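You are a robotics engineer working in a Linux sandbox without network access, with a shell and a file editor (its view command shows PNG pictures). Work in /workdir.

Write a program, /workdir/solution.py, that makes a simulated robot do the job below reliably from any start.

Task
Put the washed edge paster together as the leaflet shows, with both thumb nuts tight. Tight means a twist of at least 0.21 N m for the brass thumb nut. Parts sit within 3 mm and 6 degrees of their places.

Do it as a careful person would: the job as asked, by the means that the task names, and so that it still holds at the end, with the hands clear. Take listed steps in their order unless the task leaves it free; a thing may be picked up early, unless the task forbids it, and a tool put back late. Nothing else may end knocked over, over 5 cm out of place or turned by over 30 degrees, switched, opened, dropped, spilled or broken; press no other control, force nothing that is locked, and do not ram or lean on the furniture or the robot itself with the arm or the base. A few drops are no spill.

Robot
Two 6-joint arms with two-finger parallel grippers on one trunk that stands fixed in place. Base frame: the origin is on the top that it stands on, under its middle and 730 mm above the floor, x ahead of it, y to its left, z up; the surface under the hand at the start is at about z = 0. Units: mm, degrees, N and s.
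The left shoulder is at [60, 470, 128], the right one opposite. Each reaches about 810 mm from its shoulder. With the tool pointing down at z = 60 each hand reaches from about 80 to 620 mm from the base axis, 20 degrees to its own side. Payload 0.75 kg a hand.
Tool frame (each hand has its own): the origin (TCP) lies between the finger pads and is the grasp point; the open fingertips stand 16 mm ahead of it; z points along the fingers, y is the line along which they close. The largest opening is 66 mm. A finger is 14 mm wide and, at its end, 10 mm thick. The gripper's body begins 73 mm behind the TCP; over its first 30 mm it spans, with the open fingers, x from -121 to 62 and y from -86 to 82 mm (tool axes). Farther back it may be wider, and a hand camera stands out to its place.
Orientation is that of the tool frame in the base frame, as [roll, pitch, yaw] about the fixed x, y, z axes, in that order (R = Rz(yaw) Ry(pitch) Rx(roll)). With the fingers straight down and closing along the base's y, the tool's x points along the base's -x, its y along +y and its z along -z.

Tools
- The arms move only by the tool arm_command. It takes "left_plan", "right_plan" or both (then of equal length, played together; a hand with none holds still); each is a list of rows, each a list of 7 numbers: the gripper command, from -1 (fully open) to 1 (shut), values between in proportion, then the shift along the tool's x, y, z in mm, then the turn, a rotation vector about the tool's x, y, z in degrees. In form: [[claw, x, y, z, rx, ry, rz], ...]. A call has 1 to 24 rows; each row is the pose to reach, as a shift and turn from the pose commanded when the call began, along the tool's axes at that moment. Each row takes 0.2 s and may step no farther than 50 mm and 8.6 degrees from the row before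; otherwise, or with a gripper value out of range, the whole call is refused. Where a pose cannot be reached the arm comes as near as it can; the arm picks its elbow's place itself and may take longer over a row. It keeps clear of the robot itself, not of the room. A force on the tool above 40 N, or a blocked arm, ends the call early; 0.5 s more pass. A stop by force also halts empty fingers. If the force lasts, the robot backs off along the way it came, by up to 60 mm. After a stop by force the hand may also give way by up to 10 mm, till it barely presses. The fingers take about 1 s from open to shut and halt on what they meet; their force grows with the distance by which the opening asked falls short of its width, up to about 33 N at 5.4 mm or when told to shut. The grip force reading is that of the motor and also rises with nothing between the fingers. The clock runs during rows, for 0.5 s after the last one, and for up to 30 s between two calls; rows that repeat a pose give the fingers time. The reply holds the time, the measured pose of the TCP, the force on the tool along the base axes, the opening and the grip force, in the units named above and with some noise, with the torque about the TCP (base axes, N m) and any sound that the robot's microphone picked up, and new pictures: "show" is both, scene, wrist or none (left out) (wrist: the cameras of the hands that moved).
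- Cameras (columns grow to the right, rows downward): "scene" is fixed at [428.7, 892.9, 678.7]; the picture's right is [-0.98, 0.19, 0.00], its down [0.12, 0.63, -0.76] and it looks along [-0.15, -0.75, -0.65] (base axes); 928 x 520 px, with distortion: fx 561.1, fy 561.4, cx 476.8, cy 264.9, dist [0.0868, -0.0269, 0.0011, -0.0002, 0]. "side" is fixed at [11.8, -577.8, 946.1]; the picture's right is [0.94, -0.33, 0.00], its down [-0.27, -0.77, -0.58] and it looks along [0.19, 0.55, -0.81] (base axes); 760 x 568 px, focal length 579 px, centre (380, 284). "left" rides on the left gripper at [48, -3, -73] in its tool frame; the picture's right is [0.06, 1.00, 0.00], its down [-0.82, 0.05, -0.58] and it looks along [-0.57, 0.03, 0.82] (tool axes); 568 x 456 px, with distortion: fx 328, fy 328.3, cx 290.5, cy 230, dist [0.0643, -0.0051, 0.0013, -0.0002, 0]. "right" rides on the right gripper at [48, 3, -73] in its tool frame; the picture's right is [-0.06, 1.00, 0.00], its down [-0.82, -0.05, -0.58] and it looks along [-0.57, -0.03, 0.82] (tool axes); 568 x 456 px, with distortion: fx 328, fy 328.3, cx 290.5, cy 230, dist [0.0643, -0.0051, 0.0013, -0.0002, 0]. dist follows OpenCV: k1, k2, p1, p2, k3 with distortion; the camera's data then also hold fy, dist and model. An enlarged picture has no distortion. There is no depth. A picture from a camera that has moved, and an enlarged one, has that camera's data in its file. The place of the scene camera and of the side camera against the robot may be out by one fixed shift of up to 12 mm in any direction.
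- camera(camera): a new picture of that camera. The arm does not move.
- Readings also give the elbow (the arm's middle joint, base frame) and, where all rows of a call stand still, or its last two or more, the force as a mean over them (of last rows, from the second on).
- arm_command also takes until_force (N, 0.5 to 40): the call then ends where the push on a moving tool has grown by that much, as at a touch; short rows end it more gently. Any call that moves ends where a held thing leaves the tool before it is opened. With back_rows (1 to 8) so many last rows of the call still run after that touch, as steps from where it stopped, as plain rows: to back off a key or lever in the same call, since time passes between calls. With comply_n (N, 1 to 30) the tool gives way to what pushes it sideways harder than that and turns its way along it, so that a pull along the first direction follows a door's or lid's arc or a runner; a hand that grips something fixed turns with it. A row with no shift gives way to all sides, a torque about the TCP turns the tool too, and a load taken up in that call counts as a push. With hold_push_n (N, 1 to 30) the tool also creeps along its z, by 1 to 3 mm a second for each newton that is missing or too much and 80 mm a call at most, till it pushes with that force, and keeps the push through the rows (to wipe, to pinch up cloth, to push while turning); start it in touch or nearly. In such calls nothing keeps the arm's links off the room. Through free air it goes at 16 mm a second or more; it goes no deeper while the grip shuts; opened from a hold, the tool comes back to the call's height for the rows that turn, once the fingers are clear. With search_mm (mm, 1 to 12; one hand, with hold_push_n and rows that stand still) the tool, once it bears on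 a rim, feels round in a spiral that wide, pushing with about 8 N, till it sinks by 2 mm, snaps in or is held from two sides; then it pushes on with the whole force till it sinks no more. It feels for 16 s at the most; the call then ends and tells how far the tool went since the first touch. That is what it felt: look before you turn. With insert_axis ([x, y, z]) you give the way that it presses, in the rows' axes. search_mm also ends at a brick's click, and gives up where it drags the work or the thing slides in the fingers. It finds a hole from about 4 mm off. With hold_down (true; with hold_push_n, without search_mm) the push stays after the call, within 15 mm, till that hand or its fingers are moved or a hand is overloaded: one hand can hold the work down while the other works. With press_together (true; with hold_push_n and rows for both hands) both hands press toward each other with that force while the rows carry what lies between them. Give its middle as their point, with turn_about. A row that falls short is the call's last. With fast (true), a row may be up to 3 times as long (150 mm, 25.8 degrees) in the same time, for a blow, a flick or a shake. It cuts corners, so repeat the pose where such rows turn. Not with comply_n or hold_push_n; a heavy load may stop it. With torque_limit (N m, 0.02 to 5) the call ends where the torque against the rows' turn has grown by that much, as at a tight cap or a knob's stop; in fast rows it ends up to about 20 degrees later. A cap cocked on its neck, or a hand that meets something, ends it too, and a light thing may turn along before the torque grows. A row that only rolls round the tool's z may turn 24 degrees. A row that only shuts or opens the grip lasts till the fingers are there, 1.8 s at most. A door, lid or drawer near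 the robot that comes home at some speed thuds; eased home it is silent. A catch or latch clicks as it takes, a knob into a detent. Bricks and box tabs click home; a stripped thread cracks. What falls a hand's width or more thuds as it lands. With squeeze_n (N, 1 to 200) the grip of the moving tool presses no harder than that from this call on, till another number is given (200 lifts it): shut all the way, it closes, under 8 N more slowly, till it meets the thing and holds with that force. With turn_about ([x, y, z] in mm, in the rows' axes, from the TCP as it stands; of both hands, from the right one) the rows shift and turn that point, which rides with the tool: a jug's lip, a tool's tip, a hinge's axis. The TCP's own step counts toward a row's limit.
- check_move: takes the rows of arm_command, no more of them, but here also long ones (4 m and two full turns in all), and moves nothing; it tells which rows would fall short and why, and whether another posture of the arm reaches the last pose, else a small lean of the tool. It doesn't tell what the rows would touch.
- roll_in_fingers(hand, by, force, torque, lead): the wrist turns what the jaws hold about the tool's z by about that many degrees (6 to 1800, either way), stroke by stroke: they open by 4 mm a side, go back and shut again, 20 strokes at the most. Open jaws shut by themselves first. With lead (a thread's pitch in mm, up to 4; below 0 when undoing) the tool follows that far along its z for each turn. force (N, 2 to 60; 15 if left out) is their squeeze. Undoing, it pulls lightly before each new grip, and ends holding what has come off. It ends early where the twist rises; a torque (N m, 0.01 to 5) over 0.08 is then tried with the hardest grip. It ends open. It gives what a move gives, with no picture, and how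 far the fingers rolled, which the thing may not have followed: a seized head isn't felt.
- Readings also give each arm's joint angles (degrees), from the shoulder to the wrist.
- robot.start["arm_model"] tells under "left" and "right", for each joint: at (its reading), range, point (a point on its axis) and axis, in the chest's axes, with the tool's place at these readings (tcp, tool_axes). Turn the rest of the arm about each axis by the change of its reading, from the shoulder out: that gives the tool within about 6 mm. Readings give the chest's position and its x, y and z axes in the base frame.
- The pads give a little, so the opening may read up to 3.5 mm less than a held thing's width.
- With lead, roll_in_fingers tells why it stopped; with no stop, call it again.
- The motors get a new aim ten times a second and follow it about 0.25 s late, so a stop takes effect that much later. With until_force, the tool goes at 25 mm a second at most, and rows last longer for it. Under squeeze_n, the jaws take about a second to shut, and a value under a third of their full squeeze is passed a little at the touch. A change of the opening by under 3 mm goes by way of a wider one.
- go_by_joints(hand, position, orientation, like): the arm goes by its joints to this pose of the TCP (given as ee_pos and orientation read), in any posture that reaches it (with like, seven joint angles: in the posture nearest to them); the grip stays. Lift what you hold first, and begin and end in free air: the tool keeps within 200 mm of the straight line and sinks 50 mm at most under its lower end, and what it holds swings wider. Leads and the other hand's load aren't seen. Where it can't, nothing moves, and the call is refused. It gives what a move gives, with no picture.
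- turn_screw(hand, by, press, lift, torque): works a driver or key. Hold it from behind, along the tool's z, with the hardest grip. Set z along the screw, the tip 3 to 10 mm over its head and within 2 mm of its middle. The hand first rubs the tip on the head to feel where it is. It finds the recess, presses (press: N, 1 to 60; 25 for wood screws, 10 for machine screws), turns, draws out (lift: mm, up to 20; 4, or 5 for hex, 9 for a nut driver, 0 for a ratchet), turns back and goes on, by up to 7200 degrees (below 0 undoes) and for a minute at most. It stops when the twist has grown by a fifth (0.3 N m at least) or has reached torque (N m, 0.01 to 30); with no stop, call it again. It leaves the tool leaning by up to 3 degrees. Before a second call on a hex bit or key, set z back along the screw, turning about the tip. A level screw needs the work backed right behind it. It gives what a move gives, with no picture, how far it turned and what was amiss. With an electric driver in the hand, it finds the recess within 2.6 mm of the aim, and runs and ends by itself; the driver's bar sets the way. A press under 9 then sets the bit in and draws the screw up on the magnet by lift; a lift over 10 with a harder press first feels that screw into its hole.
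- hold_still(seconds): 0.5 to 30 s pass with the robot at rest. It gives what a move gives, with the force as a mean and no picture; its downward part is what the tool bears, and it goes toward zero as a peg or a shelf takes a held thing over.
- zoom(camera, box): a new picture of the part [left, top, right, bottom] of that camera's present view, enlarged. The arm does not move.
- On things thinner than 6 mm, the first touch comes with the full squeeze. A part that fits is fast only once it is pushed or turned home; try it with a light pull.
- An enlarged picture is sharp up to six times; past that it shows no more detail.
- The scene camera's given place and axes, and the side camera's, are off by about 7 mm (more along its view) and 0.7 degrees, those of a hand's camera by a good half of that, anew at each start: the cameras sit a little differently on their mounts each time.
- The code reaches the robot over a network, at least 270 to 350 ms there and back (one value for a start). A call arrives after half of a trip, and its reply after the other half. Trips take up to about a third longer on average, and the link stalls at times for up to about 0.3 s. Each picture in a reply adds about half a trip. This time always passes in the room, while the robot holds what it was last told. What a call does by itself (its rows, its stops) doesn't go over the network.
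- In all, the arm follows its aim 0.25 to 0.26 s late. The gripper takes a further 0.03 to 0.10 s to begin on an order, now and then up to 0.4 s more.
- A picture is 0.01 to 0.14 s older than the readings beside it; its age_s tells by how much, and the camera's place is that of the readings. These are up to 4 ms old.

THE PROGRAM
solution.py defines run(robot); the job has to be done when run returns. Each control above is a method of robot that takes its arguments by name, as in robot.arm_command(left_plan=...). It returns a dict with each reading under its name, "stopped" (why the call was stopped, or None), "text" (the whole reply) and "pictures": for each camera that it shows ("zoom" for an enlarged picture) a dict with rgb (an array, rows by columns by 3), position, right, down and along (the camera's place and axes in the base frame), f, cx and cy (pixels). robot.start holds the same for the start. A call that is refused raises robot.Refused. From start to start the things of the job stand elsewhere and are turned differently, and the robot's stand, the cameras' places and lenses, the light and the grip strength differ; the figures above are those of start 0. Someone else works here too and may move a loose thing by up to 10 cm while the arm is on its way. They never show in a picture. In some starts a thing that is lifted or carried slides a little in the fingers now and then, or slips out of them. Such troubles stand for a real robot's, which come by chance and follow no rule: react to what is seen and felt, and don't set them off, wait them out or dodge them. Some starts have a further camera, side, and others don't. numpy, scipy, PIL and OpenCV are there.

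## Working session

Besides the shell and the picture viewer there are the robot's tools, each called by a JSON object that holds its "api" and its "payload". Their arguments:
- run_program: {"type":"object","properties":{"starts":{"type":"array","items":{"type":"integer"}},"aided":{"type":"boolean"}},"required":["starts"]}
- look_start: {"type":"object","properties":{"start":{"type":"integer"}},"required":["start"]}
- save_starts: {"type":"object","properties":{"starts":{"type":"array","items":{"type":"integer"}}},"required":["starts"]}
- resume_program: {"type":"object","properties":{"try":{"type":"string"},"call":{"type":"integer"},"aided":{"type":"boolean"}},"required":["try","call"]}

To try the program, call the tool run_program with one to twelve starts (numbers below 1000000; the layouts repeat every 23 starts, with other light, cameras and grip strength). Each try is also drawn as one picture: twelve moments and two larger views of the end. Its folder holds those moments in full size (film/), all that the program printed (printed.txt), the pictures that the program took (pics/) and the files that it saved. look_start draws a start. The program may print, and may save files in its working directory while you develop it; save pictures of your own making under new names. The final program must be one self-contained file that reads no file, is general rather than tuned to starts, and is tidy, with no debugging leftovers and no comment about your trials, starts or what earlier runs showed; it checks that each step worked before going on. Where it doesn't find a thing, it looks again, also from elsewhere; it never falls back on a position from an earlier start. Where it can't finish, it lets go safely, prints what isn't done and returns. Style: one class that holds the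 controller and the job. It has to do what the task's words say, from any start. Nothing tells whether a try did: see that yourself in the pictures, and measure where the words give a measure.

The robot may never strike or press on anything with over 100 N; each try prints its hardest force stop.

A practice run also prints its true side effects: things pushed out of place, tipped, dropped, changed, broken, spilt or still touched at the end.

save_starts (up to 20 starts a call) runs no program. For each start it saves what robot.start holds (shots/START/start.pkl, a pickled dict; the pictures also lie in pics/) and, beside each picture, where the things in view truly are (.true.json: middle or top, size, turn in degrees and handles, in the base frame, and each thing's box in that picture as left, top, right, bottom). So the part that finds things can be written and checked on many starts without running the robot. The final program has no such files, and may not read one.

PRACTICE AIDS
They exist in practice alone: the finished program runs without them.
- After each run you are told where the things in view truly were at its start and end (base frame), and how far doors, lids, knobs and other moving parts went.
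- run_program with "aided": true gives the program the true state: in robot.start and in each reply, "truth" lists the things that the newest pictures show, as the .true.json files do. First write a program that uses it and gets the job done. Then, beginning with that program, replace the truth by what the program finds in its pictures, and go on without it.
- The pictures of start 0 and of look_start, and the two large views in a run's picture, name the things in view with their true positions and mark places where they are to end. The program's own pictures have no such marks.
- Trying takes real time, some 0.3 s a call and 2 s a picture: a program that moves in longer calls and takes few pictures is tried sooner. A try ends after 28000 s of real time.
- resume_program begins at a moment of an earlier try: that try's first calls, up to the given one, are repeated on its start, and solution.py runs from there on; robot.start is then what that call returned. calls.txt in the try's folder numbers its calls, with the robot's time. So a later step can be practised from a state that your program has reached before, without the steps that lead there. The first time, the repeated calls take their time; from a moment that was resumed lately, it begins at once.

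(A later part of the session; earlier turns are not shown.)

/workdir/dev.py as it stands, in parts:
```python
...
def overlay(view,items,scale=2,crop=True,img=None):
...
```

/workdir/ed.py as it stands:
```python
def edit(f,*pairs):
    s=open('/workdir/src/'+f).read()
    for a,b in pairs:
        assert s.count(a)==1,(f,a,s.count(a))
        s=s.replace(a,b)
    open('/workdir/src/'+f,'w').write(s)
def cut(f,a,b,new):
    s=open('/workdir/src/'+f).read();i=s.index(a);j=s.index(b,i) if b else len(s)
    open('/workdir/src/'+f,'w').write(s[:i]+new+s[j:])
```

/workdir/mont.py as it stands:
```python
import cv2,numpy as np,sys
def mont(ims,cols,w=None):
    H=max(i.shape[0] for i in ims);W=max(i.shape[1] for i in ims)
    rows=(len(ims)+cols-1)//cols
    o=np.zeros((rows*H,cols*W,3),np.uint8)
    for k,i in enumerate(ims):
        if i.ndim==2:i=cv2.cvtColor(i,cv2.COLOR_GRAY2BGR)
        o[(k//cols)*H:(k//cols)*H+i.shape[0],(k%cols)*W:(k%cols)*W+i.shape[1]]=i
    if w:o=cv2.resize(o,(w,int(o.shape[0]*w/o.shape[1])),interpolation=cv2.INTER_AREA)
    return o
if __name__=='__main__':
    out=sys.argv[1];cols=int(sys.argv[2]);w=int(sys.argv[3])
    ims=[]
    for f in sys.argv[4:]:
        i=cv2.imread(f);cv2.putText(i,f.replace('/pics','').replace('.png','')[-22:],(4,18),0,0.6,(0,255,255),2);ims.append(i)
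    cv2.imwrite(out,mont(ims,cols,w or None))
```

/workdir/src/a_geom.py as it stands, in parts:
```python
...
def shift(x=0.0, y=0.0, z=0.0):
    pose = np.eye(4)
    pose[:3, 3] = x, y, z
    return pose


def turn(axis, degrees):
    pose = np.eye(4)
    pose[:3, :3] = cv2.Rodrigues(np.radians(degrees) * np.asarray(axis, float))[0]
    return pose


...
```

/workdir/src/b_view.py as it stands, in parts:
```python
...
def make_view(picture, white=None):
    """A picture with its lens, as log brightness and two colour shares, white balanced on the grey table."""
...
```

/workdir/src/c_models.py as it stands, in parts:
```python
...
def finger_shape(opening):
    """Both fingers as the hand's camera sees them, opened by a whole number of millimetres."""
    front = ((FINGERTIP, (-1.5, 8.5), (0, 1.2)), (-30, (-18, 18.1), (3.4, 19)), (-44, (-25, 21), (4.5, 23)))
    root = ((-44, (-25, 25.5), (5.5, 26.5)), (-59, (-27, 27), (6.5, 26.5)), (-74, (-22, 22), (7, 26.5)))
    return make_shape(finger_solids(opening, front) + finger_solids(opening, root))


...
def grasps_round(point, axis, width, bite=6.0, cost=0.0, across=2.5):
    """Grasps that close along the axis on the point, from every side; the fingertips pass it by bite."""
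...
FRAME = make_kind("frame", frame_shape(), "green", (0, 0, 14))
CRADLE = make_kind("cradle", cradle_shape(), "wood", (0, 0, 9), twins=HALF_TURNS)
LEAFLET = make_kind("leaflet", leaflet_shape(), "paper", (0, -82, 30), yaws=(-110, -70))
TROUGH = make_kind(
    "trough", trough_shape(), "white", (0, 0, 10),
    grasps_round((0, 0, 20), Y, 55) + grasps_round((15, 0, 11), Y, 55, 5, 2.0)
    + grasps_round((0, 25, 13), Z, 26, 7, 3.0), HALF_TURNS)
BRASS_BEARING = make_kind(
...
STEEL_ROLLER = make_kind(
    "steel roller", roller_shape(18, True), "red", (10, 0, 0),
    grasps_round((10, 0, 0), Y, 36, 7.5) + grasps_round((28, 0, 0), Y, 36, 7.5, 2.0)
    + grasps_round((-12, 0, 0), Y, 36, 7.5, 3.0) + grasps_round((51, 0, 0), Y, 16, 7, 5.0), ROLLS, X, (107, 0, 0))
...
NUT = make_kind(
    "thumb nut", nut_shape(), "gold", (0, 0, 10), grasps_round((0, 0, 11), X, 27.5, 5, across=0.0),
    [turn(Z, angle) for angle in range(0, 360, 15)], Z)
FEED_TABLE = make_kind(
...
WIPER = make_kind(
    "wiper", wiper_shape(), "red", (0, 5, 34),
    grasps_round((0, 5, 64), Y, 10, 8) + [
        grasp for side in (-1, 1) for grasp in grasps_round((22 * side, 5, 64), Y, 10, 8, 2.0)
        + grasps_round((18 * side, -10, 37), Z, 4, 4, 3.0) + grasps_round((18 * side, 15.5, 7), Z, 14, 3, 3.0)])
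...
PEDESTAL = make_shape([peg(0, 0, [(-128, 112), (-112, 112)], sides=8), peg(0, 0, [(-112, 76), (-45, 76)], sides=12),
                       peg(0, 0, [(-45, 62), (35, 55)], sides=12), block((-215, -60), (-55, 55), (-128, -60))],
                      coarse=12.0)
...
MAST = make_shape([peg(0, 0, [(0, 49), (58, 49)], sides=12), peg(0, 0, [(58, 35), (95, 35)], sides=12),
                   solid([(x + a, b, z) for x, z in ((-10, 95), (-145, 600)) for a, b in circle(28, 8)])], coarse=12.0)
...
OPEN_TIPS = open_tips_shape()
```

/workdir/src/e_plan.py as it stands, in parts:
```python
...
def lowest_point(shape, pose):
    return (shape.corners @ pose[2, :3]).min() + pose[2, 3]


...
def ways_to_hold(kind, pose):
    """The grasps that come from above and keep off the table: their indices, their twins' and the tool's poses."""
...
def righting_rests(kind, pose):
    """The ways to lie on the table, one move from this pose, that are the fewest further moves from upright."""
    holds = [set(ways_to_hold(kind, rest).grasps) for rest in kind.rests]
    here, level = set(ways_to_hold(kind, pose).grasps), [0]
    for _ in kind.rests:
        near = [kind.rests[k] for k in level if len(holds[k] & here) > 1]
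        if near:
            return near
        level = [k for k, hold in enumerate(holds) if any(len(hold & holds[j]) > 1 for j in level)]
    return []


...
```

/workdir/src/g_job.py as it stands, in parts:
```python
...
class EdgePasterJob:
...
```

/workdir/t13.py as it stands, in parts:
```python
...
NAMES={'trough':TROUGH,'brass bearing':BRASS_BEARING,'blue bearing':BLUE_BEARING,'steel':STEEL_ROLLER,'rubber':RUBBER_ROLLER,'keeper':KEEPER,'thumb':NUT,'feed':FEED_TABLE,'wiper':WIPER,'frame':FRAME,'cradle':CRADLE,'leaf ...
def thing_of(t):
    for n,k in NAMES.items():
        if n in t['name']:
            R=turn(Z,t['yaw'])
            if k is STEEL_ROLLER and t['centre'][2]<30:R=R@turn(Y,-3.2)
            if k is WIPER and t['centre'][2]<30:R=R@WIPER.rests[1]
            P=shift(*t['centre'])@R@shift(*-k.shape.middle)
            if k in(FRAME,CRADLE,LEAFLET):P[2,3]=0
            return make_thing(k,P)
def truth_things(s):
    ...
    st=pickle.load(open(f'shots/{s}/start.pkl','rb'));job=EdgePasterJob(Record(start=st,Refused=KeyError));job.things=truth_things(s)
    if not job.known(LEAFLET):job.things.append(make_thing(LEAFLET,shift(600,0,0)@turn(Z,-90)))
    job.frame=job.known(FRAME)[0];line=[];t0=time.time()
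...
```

```bash
cd /workdir; df -h . | tail -1; export OMP_NUM_THREADS=1 OPENBLAS_NUM_THREADS=1; python3 - <<'EOF'
from ed import *
edit('c_models.py',
('''(0, 0, 10), grasps_round((0, 0, 11), X, 27.5, 5, across=0.0),
''','''(0, 0, 10),
    grasps_round((0, 0, 11), X, 27.5, 5, across=0.0) + grasps_round((0, 0, 7.5), X, 27.5, 3.5, 3.0, 0.0),
'''))
edit('e_plan.py',('''    here, level = set(ways_to_hold(kind, pose).grasps), [0]
''','''    here, level = set(ways_to_hold(kind, pose).grasps), [0]
'''))
s=open('t13.py').read()
s=s.replace("if k is STEEL_ROLLER and t['centre'][2]<30:R=R@turn(Y,-3.2)","if k is STEEL_ROLLER and t['centre'][2]<24:R=R@turn(Y,-3.2)")
s=s.replace("            if k in(FRAME,CRADLE,LEAFLET):P[2,3]=0","            if k in(FRAME,CRADLE,LEAFLET):P[2,3]=0\n            if k is WIPER:P[2,3]-=lowest_point(k.shape,P)")
s=s.replace("shift(600,0,0)@turn(Z,-90)","shift(620,0,0)@turn(Z,-90)")
open('t13.py','w').write(s)
EOF
cat > harness.py <<'EOF'
exec(open('/workdir/t13.py').read().split("if __name__")[0])
import traceback,io,contextlib,builtins
KINDS={k.name:k for k in NAMES.values()}
def said(r): return ' '.join(l for l in r['text'].split('\n') if not l.startswith(('t:','left_','right_','chest','left joints','right joints')))
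class Wrap:
    def __init__(s,robot,n=0): s.r=robot;s.start=robot.start;s.Refused=robot.Refused;s.n=n;s.t=0;s.last=None;s.log=open('replies.txt','w');s.truth={}
    def __getattr__(s,name):
        def call(**k):
            r=getattr(s.r,name)(**k);s.n+=1;s.last=r
            h='left' if ('left_plan' in k or k.get('hand')=='left') else 'right'
            if 't' in r:
                s.t=r['t'];s.log.write(f"{s.n} {name} t={r['t']} {h} pos={r[h+'_ee_pos']} F={r[h+'_wrist_force']} op={r[h+'_opening']} gf={r[h+'_grasp_force']} stop={r['stopped']} "+said(r)+'\n');s.log.flush()
                if said(r).strip(): print('   SAID',s.n,said(r))
            if r.get('truth'): s.log.write(f"{s.n} truth "+json.dumps([{k:v for k,v in t.items() if k not in('box','size')} for t in r['truth']])+'\n')
            return r
        return call
_fit=fit_shape;_count=[0]
def fit_shape(views,shape,guess,spread,*a,**k):
    f=_fit(views,shape,guess,spread,*a,**k)
    if not QUIET[0] and len(views)==1:
        v,cam,scr=views[0];_count[0]+=1;print(f'[{_count[0]}]',end='')
        if not hasattr(v,'file'):
            v.file=f'img{_count[0]:03d}.jpg';cv2.imwrite('f/'+v.file,np.ascontiguousarray(v.rgb[:,:,::-1]),[1,97])
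        pickle.dump((dict(file=v.file,focal=v.focal,centre=v.centre,dist=v.dist,size=v.size,white=v.white),cam,[(name_of(s),p,m) for s,p,m in scr],name_of(shape),guess,spread,f.pose),open(f'f/fit{_count[0]:03d}.pkl','wb'))
    return f
QUIET=[False]
FIXED={'tips':OPEN_TIPS,'mast':MAST,'pedestal':PEDESTAL,**{n:k.shape for n,k in KINDS.items()}}
def name_of(shape):
    for n,s in FIXED.items():
        if s is shape:return n
    return round(2*shape.solids[1].corners[0,1])
def shape_named(n): return FIXED[n] if n in FIXED else finger_shape(n)
class Saver(pickle.Pickler):
    def persistent_id(s,o):
        if isinstance(o,Record):
            for n,k in KINDS.items():
                if k is o:return n
        for n,k in FIXED.items():
            if k is o:return 'shape '+n
class Loader(pickle.Unpickler):
    def persistent_load(s,n): return FIXED[n[6:]] if n.startswith('shape ') else KINDS[n]
def save_state(job,tag):
    for a in job.arms: a.lens=Record(**{k:v for k,v in vars(a.lens).items() if k in('focal','centre','dist','size')})
    Saver(open(f'f/state{job.robot.n}.pkl','wb')).dump(({k:v for k,v in vars(job).items() if k not in('robot','troubles')},job.robot.n))
    print(f'== call {job.robot.n} t={job.robot.t} {tag}',flush=True)
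def load_state(robot,f):
    d,n=Loader(open(f,'rb')).load();job=EdgePasterJob.__new__(EdgePasterJob);vars(job).update(d)
    if robot: job.robot=Wrap(robot,n);job.troubles=(RuntimeError,robot.Refused)
    return job
def load_fit(f):
    d,cam,scr,name,guess,spread,pose=pickle.load(open(f,'rb'));rgb=cv2.imread(os.path.dirname(f)+'/'+d['file'])[:,:,::-1].copy()
    v=make_view(dict(rgb=rgb,right=X,down=Y,along=Z,position=np.zeros(3),f=d['focal'][0],fy=d['focal'][1],cx=d['centre'][0]+.5,cy=d['centre'][1]+.5,dist=d['dist']),d['white'])
    return Record(view=v,cam=cam,screens=[(shape_named(n),p,m) for n,p,m in scr],shape=shape_named(name),name=name,guess=guess,spread=spread,pose=pose)
def show(d,pose,scale=2,crop=True):
    b=inv(d.cam);return overlay(d.view,[(d.shape,b@pose,[(s,b@p,m) for s,p,m in d.screens])],scale,crop)
def refit(d,**k): return _fit([(d.view,d.cam,d.screens)],d.shape,d.guess,d.spread,**k)
def side_by_side(ims,f='v/a.jpg',h=None):
    h=h or max(i.shape[0] for i in ims);cv2.imwrite(f,np.hstack([cv2.resize(i,None,fx=h/i.shape[0],fy=h/i.shape[0])[:h] for i in ims]),[1,90])
_follow=EdgePasterJob.follow;JLOG=[]
def _logged(self,arm,path,*a,**k):
    before=(arm.reading.copy(),arm.aim.copy(),arm.leaning.copy());_follow(self,arm,path,*a,**k)
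    JLOG.append((arm.hand,*before,arm.intent.copy(),arm.reading.copy(),arm.aim.copy(),arm.leaning.copy(),None if not arm.load else arm.load.kind.name))
EdgePasterJob.follow=_logged
_advance=EdgePasterJob.advance
def _adv(self,kind,*a):
    save_state(self,kind.name);return _advance(self,kind,*a)
EdgePasterJob.advance=_adv
def drive(robot,state=None,body=None):
    os.makedirs('f',exist_ok=True);t0=time.time();c0=time.process_time()
    open('f/src.py','w').write(''.join(open(f).read() for f in sorted(glob.glob('/workdir/src/*.py'))))
    with open('log.txt','w',buffering=1) as log,contextlib.redirect_stdout(log):
        try:
            if state:
                job=load_state(robot,state);job.survey=lambda:True
                _s=save_state
                globals()['save_state']=lambda job,tag:(vars(job).pop('survey',None),_s(job,tag))
            else: job=EdgePasterJob(Wrap(robot))
            body(job) if body else job.run()
        except Exception: traceback.print_exc(file=log)
    pickle.dump(JLOG,open('f/jlog.pkl','wb'))
    lines=open('log.txt').read().split('\n')
    print('\n'.join([l[:150] for l in lines if l.startswith(('Trouble','The '))][:8]+[l for l in lines[-4:] if l and not l.startswith(('Trouble','The ',' ','[','=='))]),f'\nreal {time.time()-t0:.0f} cpu {time.process_time()-c0:.0f} calls {job.robot.n}')
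EOF
cat > fv.py <<'EOF'
# python3 fv.py run cols crop n1 n2 ... : overlays of fits
exec(open('/workdir/harness.py').read())
run=glob.glob(f'/workdir/runs/{sys.argv[1]}*')[0];fs=[]
for n in sys.argv[4:]:
    d=load_fit(f'{run}/f/fit{int(n):03d}.pkl');c=int(sys.argv[3])
    im=show(d,d.pose,3 if c else 1.5,bool(c))
    if c:
        k=600/max(im.shape[:2]);im=cv2.resize(im,None,fx=k,fy=k,interpolation=cv2.INTER_AREA)
    cv2.imwrite(f'/workdir/v/{n}.png',im);fs.append(f'v/{n}.png')
os.system(f'cd /workdir; python3 mont.py v/a.jpg {sys.argv[2]} {min(1800,int(sys.argv[2])*(500 if c else 750))} '+' '.join(fs))
EOF
cat > solution.py <<'EOF'
exec(open('/workdir/harness.py').read())
def run(robot): drive(robot)
EOF
(python3 t13.py 0 14 10 12 13 8 > o1.txt 2>&1 &  python3 t13.py 1 2 3 4 5 6 > o2.txt 2>&1; wait); cat o1.txt o2.txt
```

```text
/dev/vda        252G  1.9G   80G   3% /
0 48s tro l1/0, bra l1/0, bra l1/0, ste Rr1/0, ste l1/5, blu l0/0, blu l2/0, rub r6/10, kee l1/0, kee r3/19, thu r1/10[l320 e87], thu r2/20[l320 e49], fee l0/0, wip l1/0
14 45s tro l1/10, bra l1/0, bra Rl1/0, bra r1/0, ste r1/0, blu r0/0, blu l2/0, rub Rr7/0, rub r1/11, kee r1/0, kee l2/10, thu r0/0[r320 e69], thu r2/19[l320 e59], fee l4/30, wip r1/0
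10 36s tro l1/10, bra l1/0, bra Rl4/0, bra r1/0, ste r1/0, blu l0/0, blu r2/0, rub r0/0, kee r1/0, kee l5/19, thu r0/0[r320 e95], thu r1/9[l320 e56], fee l1/10, wip r2/10
12 21s tro r0/0, bra r1/10, bra r3/30, ste r1/0, blu l2/30, blu l4/30, rub r1/10, kee r1/0, kee r3/20, thu r0/0[r320 e98], thu r1/9[r320 e112], fee Rl1/9, fee r0/0, wip Rl1/0, wip r1/0
13 30s tro l1/0, bra l1/0, bra l6/40, ste Rr8/10, ste r1/5, blu l0/0, blu l5/30, rub r1/0, kee r1/0, kee l1/0, thu l1/9[l320 e55], thu r1/10[r320 e79], fee l0/0, wip l2/10
8 12s tro l2/19, bra l1/9, bra r2/20, ste r1/3, blu r2/10, blu l3/19, rub r0/0, kee r1/0, kee r1/10, thu r0/0[r320 e94], thu r1/9[r320 e52], fee l4/30, wiper FAIL
1 13s tro l0/0, bra l0/0, bra l1/9, ste r1/0, blu l0/0, blu l2/10, rub r0/0, kee r1/0, kee r3/10, thu r0/0[r320 e77], thu r0/10[r320 e45], fee l0/0, wip l1/0
2 14s tro l0/0, bra l0/0, bra l3/20, ste r2/13, blu r0/0, blu l2/0, rub r1/10, kee r1/0, kee l4/20, thu r0/0[r320 e62], thu r2/30[l320 e83], fee l0/0, wip l1/0
3 18s tro r0/0, bra r1/10, bra l3/19, ste r1/3, blu r0/0, blu r2/0, rub r0/0, kee r1/0, kee r4/9, thu r1/9[r320 e91], thu r1/9[r320 e51], fee Rl1/0, fee r0/0, wip Rl1/0, wip r1/0
4 26s tro l1/0, bra l1/0, bra Rl11/0, bra r6/39, ste r1/0, blu l0/10, blu l3/20, rub r1/10, kee r2/0, kee r2/0, thu r1/0[r320 e85], thu r1/10[r320 e74], fee l2/19, wip l1/0
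5 19s tro l1/10, bra l1/0, bra Rl1/0, bra r1/0, ste r1/0, blu l1/9, blu r2/10, rub r0/0, kee r1/0, kee r2/0, thu r0/0[r320 e87], thu r1/9[l320 e47], fee l1/10, wip r1/0
6 26s tro l1/10, bra l0/0, bra Rl1/0, bra r1/0, ste r1/0, blu l0/0, blu Rl4/9, blu r2/0, rub r0/0, kee r1/0, kee r3/10, thu r0/0[r320 e83], thu r1/9[l320 e54], fee l1/0, wip l2/10
```

{"api": "run_program", "payload": {"starts": [47,48,51], "aided": true}}

```text
start 47: the program ran to its end; ended at 1929 s after 1157 calls; force stops 0; side effects: none; picture: runs/025_start47/film.png
truly, at the start (base frame, mm): edge paster frame middle [258.0, 18.0, 59.0], turned -174.0 degrees; white paste trough middle [294.0, 238.0, 13.0], turned 25.0 degrees; brass bearing middle [377.0, 366.0, 12.0], turned 37.0 degrees; blue bearing middle [167.0, 364.0, 17.0], turned -93.0 degrees; keeper plate middle [425.0, -7.0, 6.0], turned 124.0 degrees; brass bearing middle [477.0, 65.0, 12.0], turned -82.0 degrees; blue bearing middle [404.0, 167.0, 17.0], turned 2.0 degrees; keeper plate middle [200.0, -279.0, 6.0], turned -2.0 degrees; steel paste roller middle [394.0, -250.0, 34.0], turned -84.0 degrees; grey rubber roller middle [188.0, -175.0, 15.0], turned 178.0 degrees; red paste wiper middle [196.0, 202.0, 38.0], turned -109.0 degrees; yellow feed table middle [426.0, 255.0, 39.0], turned 19.0 degrees; brass thumb nut middle [305.0, -253.0, 9.0], turned -25.0 degrees; brass thumb nut middle [218.0, -108.0, 9.0], turned -156.0 degrees; roller cradle middle [428.0, -236.0, 18.0], turned -84.0 degrees; leaflet middle [624.0, 6.0, 133.0], turned -90.0 degrees
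truly, at the end (base frame, mm): edge paster frame middle [258.0, 17.0, 59.0], turned -174.0 degrees; white paste trough middle [259.0, 9.0, 27.0], turned -174.0 degrees; brass bearing middle [182.0, 1.0, 46.0], turned 6.0 degrees; blue bearing middle [182.0, 1.0, 75.0], turned 6.0 degrees; keeper plate middle [336.0, 17.0, 99.0], turned -173.0 degrees; brass bearing middle [337.0, 18.0, 46.0], turned -174.0 degrees; blue bearing middle [337.0, 18.0, 75.0], turned 6.0 degrees; keeper plate middle [182.0, 0.0, 99.0], turned 7.0 degrees; steel paste roller middle [250.0, 9.0, 52.0], turned -174.0 degrees; grey rubber roller middle [260.0, 9.0, 86.0], turned 6.0 degrees; red paste wiper middle [300.0, 187.0, 16.0], turned 10.0 degrees; yellow feed table middle [253.0, 59.0, 53.0], turned -174.0 degrees; brass thumb nut middle [339.0, -5.0, 113.0], turned 102.0 degrees; brass thumb nut middle [184.0, -22.0, 113.0], turned 95.0 degrees; roller cradle middle [427.0, -237.0, 18.0], turned -84.0 degrees
Trouble: the wiper does not go in.
Trouble: the left hand was stopped: stopped in row 9 (left hand): the held thing left the tool; the commanded pose is now the measured one.
Trouble: the frame was not found again.
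Trouble: the frame was not found again.
Trouble: the frame was not found again.
Trouble: the frame was not found again.
Trouble: the frame was not found again.
Trouble: the frame was not found again.
Not done: wiper 
real 1531 cpu 238 calls 1157

start 48: the program ran to its end; ended at 176 s after 60 calls; force stops 0; side effects: none; picture: runs/025_start48/film.png
truly, at the start (base frame, mm): edge paster frame middle [359.0, 34.0, 59.0], turned 97.0 degrees; white paste trough middle [389.0, 228.0, 13.0], turned 122.0 degrees; brass bearing middle [229.0, 332.0, 12.0], turned -159.0 degrees; blue bearing middle [408.0, 361.0, 17.0], turned -89.0 degrees; keeper plate middle [284.0, -132.0, 6.0], turned -120.0 degrees; brass bearing middle [216.0, 210.0, 12.0], turned 4.0 degrees; blue bearing middle [113.0, 30.0, 17.0], turned -51.0 degrees; keeper plate middle [100.0, -246.0, 6.0], turned -83.0 degrees; steel paste roller middle [266.0, -376.0, 21.0], turned -91.0 degrees; grey rubber roller middle [501.0, -339.0, 15.0], turned 85.0 degrees; red paste wiper middle [195.0, 9.0, 38.0], turned -50.0 degrees; yellow feed table middle [513.0, 431.0, 39.0], turned 4.0 degrees; brass thumb nut middle [274.0, -221.0, 9.0], turned -38.0 degrees; brass thumb nut middle [375.0, -390.0, 9.0], turned 141.0 degrees; roller cradle middle [395.0, -270.0, 18.0], turned -90.0 degrees; leaflet middle [614.0, -8.0, 133.0], turned -88.0 degrees
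truly, at the end (base frame, mm): edge paster frame middle [359.0, 34.0, 59.0], turned 97.0 degrees; white paste trough middle [330.0, 222.0, 13.0], turned 120.0 degrees; brass bearing middle [229.0, 332.0, 12.0], turned -159.0 degrees; blue bearing middle [408.0, 361.0, 17.0], turned -89.0 degrees; keeper plate middle [284.0, -132.0, 6.0], turned -120.0 degrees; brass bearing middle [216.0, 210.0, 12.0], turned 4.0 degrees; blue bearing middle [113.0, 30.0, 17.0], turned -51.0 degrees; keeper plate middle [100.0, -246.0, 6.0], turned -83.0 degrees; steel paste roller middle [266.0, -376.0, 21.0], turned -91.0 degrees; grey rubber roller middle [501.0, -339.0, 15.0], turned 85.0 degrees; red paste wiper middle [195.0, 9.0, 38.0], turned -50.0 degrees; yellow feed table middle [513.0, 431.0, 39.0], turned 4.0 degrees; brass thumb nut middle [274.0, -221.0, 9.0], turned -38.0 degrees; brass thumb nut middle [375.0, -390.0, 9.0], turned 141.0 degrees; letter a block middle [323.0, 586.0, 14.0], turned -90.0 degrees; letter e block middle [255.0, 586.0, 14.0], turned -96.0 degrees
Trouble: the trough is not where it was.
cv2.error: OpenCV(4.12.0) /io/opencv/modules/imgproc/src/imgwarp.cpp:1703: error: (-215:Assertion failed) !_map1.empty() in function 'remap' 
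real 166 cpu 82 calls 60

start 51: the program ran to its end; ended at 29 s after 14 calls; force stops 3, the hardest at 40 N; side effects: none; picture: runs/025_start51/film.png
truly, at the start (base frame, mm): edge paster frame middle [311.0, -67.0, 59.0], turned -90.0 degrees; white paste trough middle [152.0, 167.0, 13.0], turned 21.0 degrees; brass bearing middle [297.0, 89.0, 12.0], turned -34.0 degrees; blue bearing middle [101.0, 340.0, 17.0], turned 12.0 degrees; keeper plate middle [218.0, -281.0, 6.0], turned -168.0 degrees; brass bearing middle [329.0, 153.0, 12.0], turned 119.0 degrees; blue bearing middle [448.0, -34.0, 17.0], turned 169.0 degrees; keeper plate middle [492.0, -416.0, 6.0], turned -128.0 degrees; steel paste roller middle [335.0, -399.0, 34.0], turned -99.0 degrees; grey rubber roller middle [526.0, -498.0, 15.0], turned -149.0 degrees; red paste wiper middle [111.0, -142.0, 38.0], turned 170.0 degrees; yellow feed table middle [520.0, 247.0, 39.0], turned 99.0 degrees; brass thumb nut middle [328.0, -248.0, 9.0], turned -122.0 degrees; brass thumb nut middle [205.0, -427.0, 9.0], turned -139.0 degrees; roller cradle middle [371.0, -394.0, 18.0], turned -99.0 degrees; leaflet middle [596.0, -82.0, 133.0], turned -88.0 degrees
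truly, at the end (base frame, mm): edge paster frame middle [311.0, -67.0, 59.0], turned -90.0 degrees; white paste trough middle [152.0, 167.0, 13.0], turned 21.0 degrees; brass bearing middle [297.0, 89.0, 12.0], turned -34.0 degrees; blue bearing middle [101.0, 340.0, 17.0], turned 12.0 degrees; keeper plate middle [218.0, -281.0, 6.0], turned -168.0 degrees; brass bearing middle [329.0, 153.0, 12.0], turned 119.0 degrees; blue bearing middle [448.0, -34.0, 17.0], turned 169.0 degrees; keeper plate middle [492.0, -416.0, 6.0], turned -128.0 degrees; steel paste roller middle [335.0, -399.0, 34.0], turned -99.0 degrees; grey rubber roller middle [526.0, -498.0, 15.0], turned -149.0 degrees; red paste wiper middle [111.0, -142.0, 38.0], turned 170.0 degrees; yellow feed table middle [520.0, 247.0, 39.0], turned 99.0 degrees; brass thumb nut middle [328.0, -248.0, 9.0], turned -122.0 degrees; brass thumb nut middle [205.0, -427.0, 9.0], turned -139.0 degrees; letter a block middle [323.0, 486.0, 14.0], turned -90.0 degrees; roller cradle middle [371.0, -394.0, 18.0], turned -99.0 degrees
Trouble: the left hand was stopped: stopped in row 5 (left hand): the force on the tool passed its limit at 40 N (the readings are from after the stop
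Trouble: the left hand was stopped: stopped in row 6 (left hand): the force on the tool passed its limit at 40 N (the readings are from after the stop
Trouble: the left hand was stopped: stopped in row 7 (left hand): the force on the tool passed its limit at 40 N (the readings are from after the stop
Not done: trough, brass bearing, steel roller, blue bearing, rubber roller, keeper plate, thumb nut, feed table, wiper 
real 17 cpu 3 calls 14
```

```bash
cd /workdir; cat runs/025_start51/log.txt | cut -c1-260; cut -c1-150 runs/025_start51/replies.txt | grep -v truth; grep -A1 -e "--- 5 " lay.txt | head -1; tail -50 runs/025_start48/log.txt | cut -c1-200
```

```text
[1][2]frame: [np.float32(0.8), np.float32(0.52)]
   SAID 6 stops so far: 1, the hardest at 40 N stopped in row 5 (left hand): the force on the tool passed its limit at 40 N (the readings are from after the stop); the commanded pose is now the measured one
Trouble: the left hand was stopped: stopped in row 5 (left hand): the force on the tool passed its limit at 40 N (the readings are from after the stop); the commanded pose is now the measured one.
   SAID 7 stops so far: 1, the hardest at 40 N
   SAID 8 stops so far: 1, the hardest at 40 N
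[3][4]frame: [np.float32(0.83), np.float32(0.51)]
   SAID 10 stops so far: 2, the hardest at 40 N stopped in row 6 (left hand): the force on the tool passed its limit at 40 N (the readings are from after the stop); the commanded pose is now the measured one
Trouble: the left hand was stopped: stopped in row 6 (left hand): the force on the tool passed its limit at 40 N (the readings are from after the stop); the commanded pose is now the measured one.
   SAID 11 stops so far: 2, the hardest at 40 N
   SAID 12 stops so far: 3, the hardest at 40 N stopped in row 7 (left hand): the force on the tool passed its limit at 40 N (the readings are from after the stop); the commanded pose is now the measured one
Trouble: the left hand was stopped: stopped in row 7 (left hand): the force on the tool passed its limit at 40 N (the readings are from after the stop); the commanded pose is now the measured one.
   SAID 13 stops so far: 3, the hardest at 40 N
   SAID 14 stops so far: 3, the hardest at 40 N
Not done: trough, brass bearing, steel roller, blue bearing, rubber roller, keeper plate, thumb nut, feed table, wiper
1 go_by_joints t=1.1 right pos=[323.1, -266.2, 268.9] F=[0.9, -0.2, -1.1] op=66.2 gf=0.0 stop=None 
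2 arm_command t=4.0 right pos=[343.0, -469.6, 286.1] F=[5.0, 0.0, 4.3] op=66.2 gf=0.0 stop=None 
3 go_by_joints t=5.0 left pos=[286.9, 27.9, 272.1] F=[-0.4, 0.8, -0.2] op=66.0 gf=0.0 stop=None 
4 arm_command t=8.3 left pos=[260.9, 22.5, 305.3] F=[12.9, -23.9, 16.8] op=66.0 gf=0.1 stop=None 
6 arm_command t=11.8 left pos=[276.4, 24.8, 290.8] F=[4.2, -9.7, 1.4] op=66.0 gf=0.0 stop=stopped in row 5 (left hand): the force on the tool passed i
7 go_by_joints t=13.2 left pos=[276.6, 22.3, 284.5] F=[-1.6, 2.2, -7.5] op=66.0 gf=0.1 stop=None stops so far: 1, the hardest at 40 N
8 arm_command t=15.5 left pos=[268.2, -2.5, 320.5] F=[12.9, -22.4, 17.0] op=66.0 gf=0.0 stop=None stops so far: 1, the hardest at 40 N
10 arm_command t=19.2 left pos=[277.5, 0.2, 303.0] F=[-0.3, -0.9, -3.9] op=66.0 gf=0.0 stop=stopped in row 6 (left hand): the force on the tool passed
11 go_by_joints t=20.4 left pos=[278.2, 1.6, 306.9] F=[1.1, -1.3, 6.5] op=66.0 gf=0.0 stop=None stops so far: 2, the hardest at 40 N
12 arm_command t=22.6 left pos=[339.9, 62.8, 314.7] F=[4.7, -7.0, 9.5] op=66.0 gf=0.1 stop=stopped in row 7 (left hand): the force on the tool passed 
13 go_by_joints t=23.9 left pos=[340.6, 63.4, 310.3] F=[5.9, -6.1, 6.0] op=66.0 gf=0.3 stop=None stops so far: 3, the hardest at 40 N
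14 arm_command t=28.4 left pos=[344.1, 468.9, 291.5] F=[5.4, -0.3, 5.5] op=66.0 gf=0.1 stop=None stops so far: 3, the hardest at 40 N
--- 5 ['scene', 'right', 'left', 'side'] [299.7, 470.8, 311.1] [304.6, -287.5, 313.8] [0.1, 0.0, 127.9] [60.0, 470.0, 0.0] [-149.5  522.6 1065.5] [ -64.2 -257.5 1244.2]
right errors 2.6 [353.16  33.65] 97.01300668512768
  leaflet: 0.60@[606. 120.   0.]
  cradle: 0.69@[ 388. -272.    0.]
  feed table: 0.76@[509. 429.  -1.] 0.25@[ 209. -696.   -0.]
  wiper: 0.86@[188.   9.   1.] 0.04@[ 237. -470.   -0.]
  steel roller: 0.67@[ 257. -366.   22.] 0.27@[387. 789.  19.] 0.08@[458. 754.  21.]
  blue bearing: 0.76@[107.  31.   1.] 0.74@[404. 360.   0.]
  blue bearing: 0.74@[404. 360.   0.]
  thumb nut: 0.85@[ 366. -392.    2.] 0.81@[ 368. -384.    6.] 0.78@[ 267. -222.    0.]
  thumb nut: 0.78@[ 267. -222.    0.] 0.63@[ 269. -229.    6.] 0.55@[ 268. -226.   17.]
  brass bearing: 0.67@[211. 211.  -0.] 0.66@[225. 332.   0.]
  brass bearing: 0.66@[225. 332.   0.]
  trough: 0.87@[384. 228.   1.] 0.50@[ 295. -303.   -0.] 0.46@[ 544. -132.   -0.]
  rubber roller: 0.78@[ 492. -341.   17.] 0.33@[  14. -596.   -7.] 0.29@[ 276. -130.    3.]
  keeper plate: 0.74@[  92. -245.    1.] 0.74@[ 276. -132.    0.] 0.54@[513. 690.  -1.]
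  keeper plate: 0.74@[ 276. -132.    0.] 0.54@[513. 690.  -1.] 0.40@[ 528. -130.    0.]
== call 52 t=129.2 trough
trough: left hand, cost 0.4, to the frame
[15]  trough: 0.27 of 265 [ 1.4 -2.9 -0.3 -0.   0.  -2.5]
Trouble: the trough is not where it was.
== call 56 t=170.7 trough
Traceback (most recent call last):
  File "<string>", line 78, in drive
  File "/workdir/src/g_job.py", line 701, in run
    while steps and self.persist(functools.partial(self.advance, *steps[0]), 8 + 8 * len(steps[0][1])):
                    ~~~~~~~~~~~~^^^^^^^^^^^^^^^^^^^^^^^^^^^^^^^^^^^^^^^^^^^^^^^^^^^^^^^^^^^^^^^^^^^^^^
  File "/workdir/src/g_job.py", line 684, in persist
    if action():
       ~~~~~~^^
  File "<string>", line 66, in _adv
  File "/workdir/src/g_job.py", line 663, in advance
    self.search(kind)
    ~~~~~~~~~~~^^^^^^
  File "/workdir/src/g_job.py", line 278, in search
    self.look_over(TABLE[distances < radius], shots, need, distance)
    ~~~~~~~~~~~~~~^^^^^^^^^^^^^^^^^^^^^^^^^^^^^^^^^^^^^^^^^^^^^^^^^^
  File "/workdir/src/g_job.py", line 170, in look_over
    list(self.look_around(arm, places[own], shots, need, distance))
    ~~~~^^^^^^^^^^^^^^^^^^^^^^^^^^^^^^^^^^^^^^^^^^^^^^^^^^^^^^^^^^^
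  File "/workdir/src/g_job.py", line 151, in look_around
    shown = sight(shot.arm, shot.camera[None], places)[0]
            ~~~~~^^^^^^^^^^^^^^^^^^^^^^^^^^^^^^^^^^^^^
  File "/workdir/src/e_plan.py", line 281, in sight
    return (in_picture(arm.lens, pixels, 15) & (sample(fingers, pixels) == 0)) * np.minimum(
                                                ~~~~~~^^^^^^^^^^^^^^^^^
  File "/workdir/src/b_view.py", line 69, in sample
    return cv2.remap(image, pixels[..., 0], pixels[..., 1], cv2.INTER_LINEAR, borderMode=cv2.BORDER_REPLICATE)
           ~~~~~~~~~^^^^^^^^^^^^^^^^^^^^^^^^^^^^^^^^^^^^^^^^^^^^^^^^^^^^^^^^^^^^^^^^^^^^^^^^^^^^^^^^^^^^^^^^^^
cv2.error: OpenCV(4.12.0) /io/opencv/modules/imgproc/src/imgwarp.cpp:1703: error: (-215:Assertion failed) !_map1.empty() in function 'remap'
```

```bash
cd /workdir; wc runs/025_start47/log.txt; sed -n 1,150p runs/025_start47/log.txt | cut -c1-150
```

```text
  429  4115 21872 runs/025_start47/log.txt
[1][2]frame: [np.float32(0.84), np.float32(0.37)]
left fingers: 0.98
[3]left calibration: 0.75 [ 5.9  0.2 -4.7 -0.8  0.1 -1. ]
[4]left calibration: 0.82 [-4.2 -0.8 -2.1 -0.8  0.1  0.8]
[5]left calibration: 0.75 [-0.5  0.9  2.   0.2  0.1 -0.1]
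[6]left calibration: 0.79 [-2.9 -2.   1.1 -0.3  0.1  0.4]
[7]left calibration: 0.80 [ 0.1 -0.2  0.5 -0.1  0.   0. ]
[8]left calibration: 0.76 [-0.1  0.1  0.5  0.1 -0.1  0. ]
left errors 1.3 [260.48  16.38] -173.94947794109305
right fingers: 0.97
[9]right calibration: 0.70 [ 8.2 -6.4  5.5 -1.7 -3.8 -1.4]
[10]right calibration: 0.71 [ 0.4  4.6 -0.8  0.2 -0.  -0.1]
[11]right calibration: 0.74 [-1.5  0.2 -1.3 -0.   0.3 -0. ]
[12]right calibration: 0.79 [-0.7 -0.1 -1.1 -0.1  0.4  0. ]
[13]right calibration: 0.68 [-0.6 -0.7 -0.  -0.1  0.1 -0.1]
[14]right calibration: 0.72 [ 0.  -0.4  0.3 -0.1  0.  -0. ]
right errors 2.2 [262.23  16.43] -173.75505760220923
  leaflet: 0.99@[629.   6.   1.]
  cradle: 0.53@[ 432. -238.   -0.]
  feed table: 0.85@[430. 254.  -1.]
  wiper: 0.88@[200. 201.  -0.] 0.10@[ 418. -333.   -0.]
  steel roller: 0.32@[557. 784.  20.] 0.20@[ 370. -250.   29.] 0.16@[377. 785.  19.]
  blue bearing: 0.80@[409. 167.   0.] 0.73@[171. 364.   0.]
  blue bearing: 0.73@[171. 364.   0.]
  thumb nut: 0.85@[ 309. -255.   -0.] 0.77@[ 222. -109.    0.] 0.69@[ 314. -262.    6.]
  thumb nut: 0.77@[ 222. -109.    0.] 0.68@[ 224. -117.    6.] 0.54@[ 223. -109.   19.]
  brass bearing: 0.78@[482.  64.   0.] 0.64@[382. 365.   0.]
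  brass bearing: 0.64@[382. 365.   0.]
  trough: 0.90@[299. 237.  -0.] 0.47@[671. 692.   0.] 0.40@[ 183. -189.    1.]
  rubber roller: 0.78@[ 192. -176.   15.] 0.25@[429.  -5.  14.] 0.24@[  30. -589.    5.]
  keeper plate: 0.84@[429.  -8.   0.] 0.75@[ 204. -280.    1.] 0.64@[519. 694.   0.]
  keeper plate: 0.75@[ 204. -280.    1.] 0.64@[519. 694.   0.] 0.32@[536.  23.   0.]
  steel roller: 0.73@[ 397. -240.   36.] 0.32@[576. 784.  24.] 0.18@[368. 782.  18.]
== call 79 t=209.5 trough
trough: left hand, cost 0.4, to the frame
[15]  trough: 0.99 of 231 [-0.7 -0.2  0.8 -0.1  0.1  0. ]
  at the part [ 0.6  0.6  0.4 -0.2 -0.2  0.2]
  closed to 53.9 on 55
    z 22.7 miss [-0.5  0.8 -1.3  0.2  0.1  0.2]
[16][17]  held trough: 0.96 of 191 [-0.1  0.1  0.2  0.5 -0.1 -0.2] 53.9
[18][19]  held trough: 0.96 of 191 [ 0.3  0.   2.6 -0.  -0.5  0. ] 54.1
[20][21]  frame: 0.83 of 94 [-0.1 -0.1  0.  -0.   0.   0.2]
    z 46.0 miss [-1.3  2.4 -7.   0.6  0.4 -0.2]
    z 34.0 miss [ 0.2  0.2 -0.7  0.4  0.1  0.4]
[22][23]  held trough: 0.96 of 191 [-0.1 -0.1 -0.  -0.1 -0.1  0. ] 54.1
[24][25]  frame: 0.85 of 400 [ 0.5  0.2  1.  -0.1  0.1 -0.3]
    z 29.0 miss [-0.  -0.6  0.2  0.1 -0.1 -0. ]
    ease 3.5 miss [ 0.2 -0.5  0.5 -0.  -0.1  0. ]
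    z 16.0 miss [-0.9 -1.   0.2 -0.2  0.  -0.1]
    z 13.5 miss [-0.7 -1.   1.6 -0.2  0.  -0.3]
== call 103 t=259.3 trough
[26][27]  frame: 0.83 of 400 [-0.1  0.1  0.2 -0.   0.   0. ]
[28][29]  seated trough: 1.00 of 231 [-1.1  0.3  2.  -0.2 -0.1 -0.2]
== call 106 t=264.1 trough
== call 106 t=264.1 brass bearing
brass bearing: left hand, cost 0.5, to the frame
[30]  brass bearing: 0.80 of 400 [-0.4 -1.  -1.1  0.1  0.1  0.6]
  at the part [ 0.1  0.4 -0.9  0.3  0.1 -0.1]
  closed to 25.5 on 26
    z 21.0 miss [-2.   1.2 -2.5 -0.1  0.2  0.1]
[31][32]  held brass bearing: 0.78 of 400 [-1.1  0.1 -0.1  0.   0.3 -0.3] 25.5
[33][34]  held brass bearing: 0.79 of 400 [ 0.   0.  -0.1  0.1  0.  -0.1] 25.5
[35][36]  frame: 0.88 of 400 [ 0.   0.   0.3 -0.  -0.   0. ]
    z 117.3 miss [-0.1 -0.6 -1.5  0.   0.1 -0.2]
    z 105.3 miss [-0.2  0.   0.8  0.1  0.1  0. ]
[37][38]  held brass bearing: 0.69 of 400 [ 0.  -0.   0.  -0.   0.3  0.1] 25.5
[39][40]  frame: 0.79 of 368 [-0.1  0.3  0.3 -0.  -0.1 -0. ]
    z 99.4 miss [ 0.6 -0.2 -1.6  0.1  0.   0.1]
    ease 3.5 miss [ 0.5  0.5 -0.9  0.2  0.1  0.1]
    ease 2.5 miss [ 0.   0.2 -0.3  0.1  0.4 -0.5]
    z 86.4 miss [ 0.1 -0.9  2.8 -0.4  0.2 -0.3]
    z 32.9 miss [-0.2 -1.8  3.9 -0.5  0.1 -0.2]
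    z 28.9 miss [-0.2 -1.9  4.9 -0.6  0.1 -0.2]
== call 131 t=309.2 brass bearing
[41][42]  frame: 0.74 of 400 [-0.1 -0.3  0.1  0.   0.   0. ]
[43][44]  seated brass bearing: 0.73 of 358 [ 0.9 -0.1 -0.4  0.5  0.  -0.4]
== call 134 t=313.8 brass bearing
brass bearing: left hand, cost 1.0, to the frame
[45]  brass bearing: 0.82 of 400 [ 0.  -0.4 -1.1  0.1  0.1 -0. ]
  at the part [ 0.9 -0.4 -0.1 -0.2 -0.2  0.2]
  closed to 25.8 on 26
    z 21.2 miss [-1.6 -0.4 -4.5  0.1  0.5 -0. ]
[46][47]  held brass bearing: 0.81 of 400 [-0.3  0.2 -0.3  0.1  0.3 -0.2] 25.8
[48][49]  held brass bearing: 0.82 of 400 [ 0.2 -0.  -0.2  0.1  0.1 -0.1] 25.8
[50][51]  frame: 0.76 of 400 [-0.2 -0.3  0.2 -0.   0.  -0.2]
    z 117.2 miss [ 1.3 -0.1  5.9 -0.5 -0.3  0. ]
    z 105.2 miss [-1.2 -0.8  3.6 -0.4 -0.1 -0. ]
[52][53]  held brass bearing: 0.84 of 400 [ 0.   0.  -0.   0.  -0.1  0. ] 25.8
[54][55]  frame: 0.79 of 400 [ 0.2 -0.1  0.2 -0.   0.1 -0.1]
    z 99.3 miss [-0.5  0.8  0.  -0.1  0.1  0.2]
    ease 3.5 miss [-0.   0.5 -1.1  0.   0.2  0.1]
    z 86.3 miss [ 0.4 -1.7  2.7 -0.5 -0.3 -0.3]
    z 32.8 miss [-0.3 -2.   1.3 -0.1 -0.4 -0.2]
== call 156 t=355.1 brass bearing
[56][57]  frame: 0.78 of 400 [-0.1  0.   0.1 -0.   0.   0. ]
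[58][59]  seated brass bearing: 0.61 of 400 [-0.3  0.1 -1.1 -0.8 -0.2  0.1]
== call 159 t=359.6 brass bearing
== call 159 t=359.6 steel roller
steel roller: right hand, cost 0.8, to the frame
[60]  steel roller: 0.63 of 400 [ 1.1  0.4  0.1  0.  -0.6 -0.3]
  at the part [ 0.  -0.1  0.9 -0.  -0.1 -0.1]
  closed to 35.6 on 36
    z 57.9 miss [-2.2 -1.5 -5.4 -0.4  0.8 -0.1]
[61][62]  held steel roller: 0.54 of 400 [-0.8 -0.1  0.3  0.  -0.7  0. ] 35.6
[63][64]  held steel roller: 0.58 of 400 [ 0.3 -0.   2.   0.   2.3  0.2] 35.6
[65][66]  frame: 0.87 of 334 [-0.1  0.5  0.2  0.   0.   0.1]
    z 88.2 miss [-0.1  0.9 -2.3 -0.1  0.   0.4]
    z 76.2 miss [-0.1  0.1  1.1 -0.  -0.  -0.1]
[67][68]  held steel roller: 0.75 of 400 [-0.2 -0.   0.3 -0.  -0.2 -0.1] 35.6
[69][70]  frame: 0.76 of 400 [-0.1  0.2  0.7 -0.1  0.1  0.1]
    z 70.7 miss [ 0.8 -1.6 -2.6 -0.2 -0.2 -0. ]
    ease 3.5 miss [-0.5 -1.3 -0.3 -0.1  0.1 -0.1]
    ease 2.5 miss [-0.3  0.2  0.2  0.3  0.1 -0.1]
    z 57.7 miss [ 0.2  1.5  2.7  0.6 -0.  -0.2]
    z 50.7 miss [0.7 0.5 2.9 0.5 0.  0. ]
== call 184 t=410.5 steel roller
[71][72]  frame: 0.75 of 400 [ 0.1  0.   0.   0.   0.1 -0. ]
[73][74]  seated steel roller: 0.88 of 400 [-1.4 -0.   1.3  0.3  0.9  0. ]
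== call 187 t=414.2 steel roller
== call 187 t=414.2 blue bearing
blue bearing: left hand, cost 0.4, to the frame
[75]  blue bearing: 0.82 of 400 [ 0.1  1.  -0.8 -0.  -0.   0. ]
  at the part [-0.4 -0.7  0.3  0.2  0.1 -0. ]
  closed to 25.3 on 26
    z 21.6 miss [-0.8  0.6 -1.1  0.1  0.2  0. ]
[76][77]  held blue bearing: 0.75 of 400 [-1.5  0.2 -0.2  0.2 -0.3 -0.1] 25.3
[78][79]  held blue bearing: 0.79 of 400 [ 0.1 -0.  -0.1 -0.   0.5 -0.1] 25.3
[80][81]  frame: 0.81 of 400 [ 0.4 -0.6 -0.1  0.   0.  -0.1]
    z 116.9 miss [  0.5   0.  -10.4   0.5   0.4  -0.2]
    z 104.9 miss [ 0.3  0.7 -3.2  0.7  0.5  0.3]
[82][83]  held blue bearing: 0.80 of 400 [-0.1  0.   0.  -0.1 -0.3 -0. ] 25.3
[84][85]  frame: 0.84 of 348 [ 0.1  0.4  0.3 -0.  -0.   0. ]
    z 99.2 miss [-0.3  0.   0.1 -0.1 -0.1  0.2]
    ease 3.5 miss [-0.3 -0.  -0.2 -0.  -0.3 -0.3]
    z 86.2 miss [-0.7 -1.7  3.1 -0.4 -0.4 -0.4]
    z 82.2 miss [-0.  -1.7  4.1 -0.4 -0.3 -0.3]
    z 56.7 miss [-0.5 -1.4  3.9 -0.5 -0.4 -0.4]
    z 52.7 miss [-0.2 -1.6  5.6 -0.6 -0.5 -0.3]
== call 213 t=462.5 blue bearing
[86][87]  frame: 0.77 of 400 [-0.3 -0.4  0.  -0.  -0.  -0. ]
[88][89]  seated blue bearing: 0.78 of 400 [-0.1 -0.1 -0.1 -0.7 -0.4 -0.1]
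== call 216 t=466.8 blue bearing
blue bearing: left hand, cost 2.4, to the frame
[90]  blue bearing: 0.84 of 400 [ 1.3 -0.5 -0.7  0.2  0.   0.6]
  at the part [ 0.1 -0.5 -0.4 -0.1 -0.1 -0.5]
  closed to 25.3 on 26
    z 21.6 miss [-0.4 -0.1 -1.  -0.3  0.1 -0.2]
[91][92]  held blue bearing: 0.89 of 400 [-2.2  0.2 -0.2  0.1  0.2 -0.1] 25.3
[93][94]  held blue bearing: 0.87 of 400 [ 0.2 -0.   0.  -0.1  0.1 -0.1] 25.3
[95][96]  frame: 0.78 of 400 [-0.2  0.2  0.   0.   0.   0.2]
```

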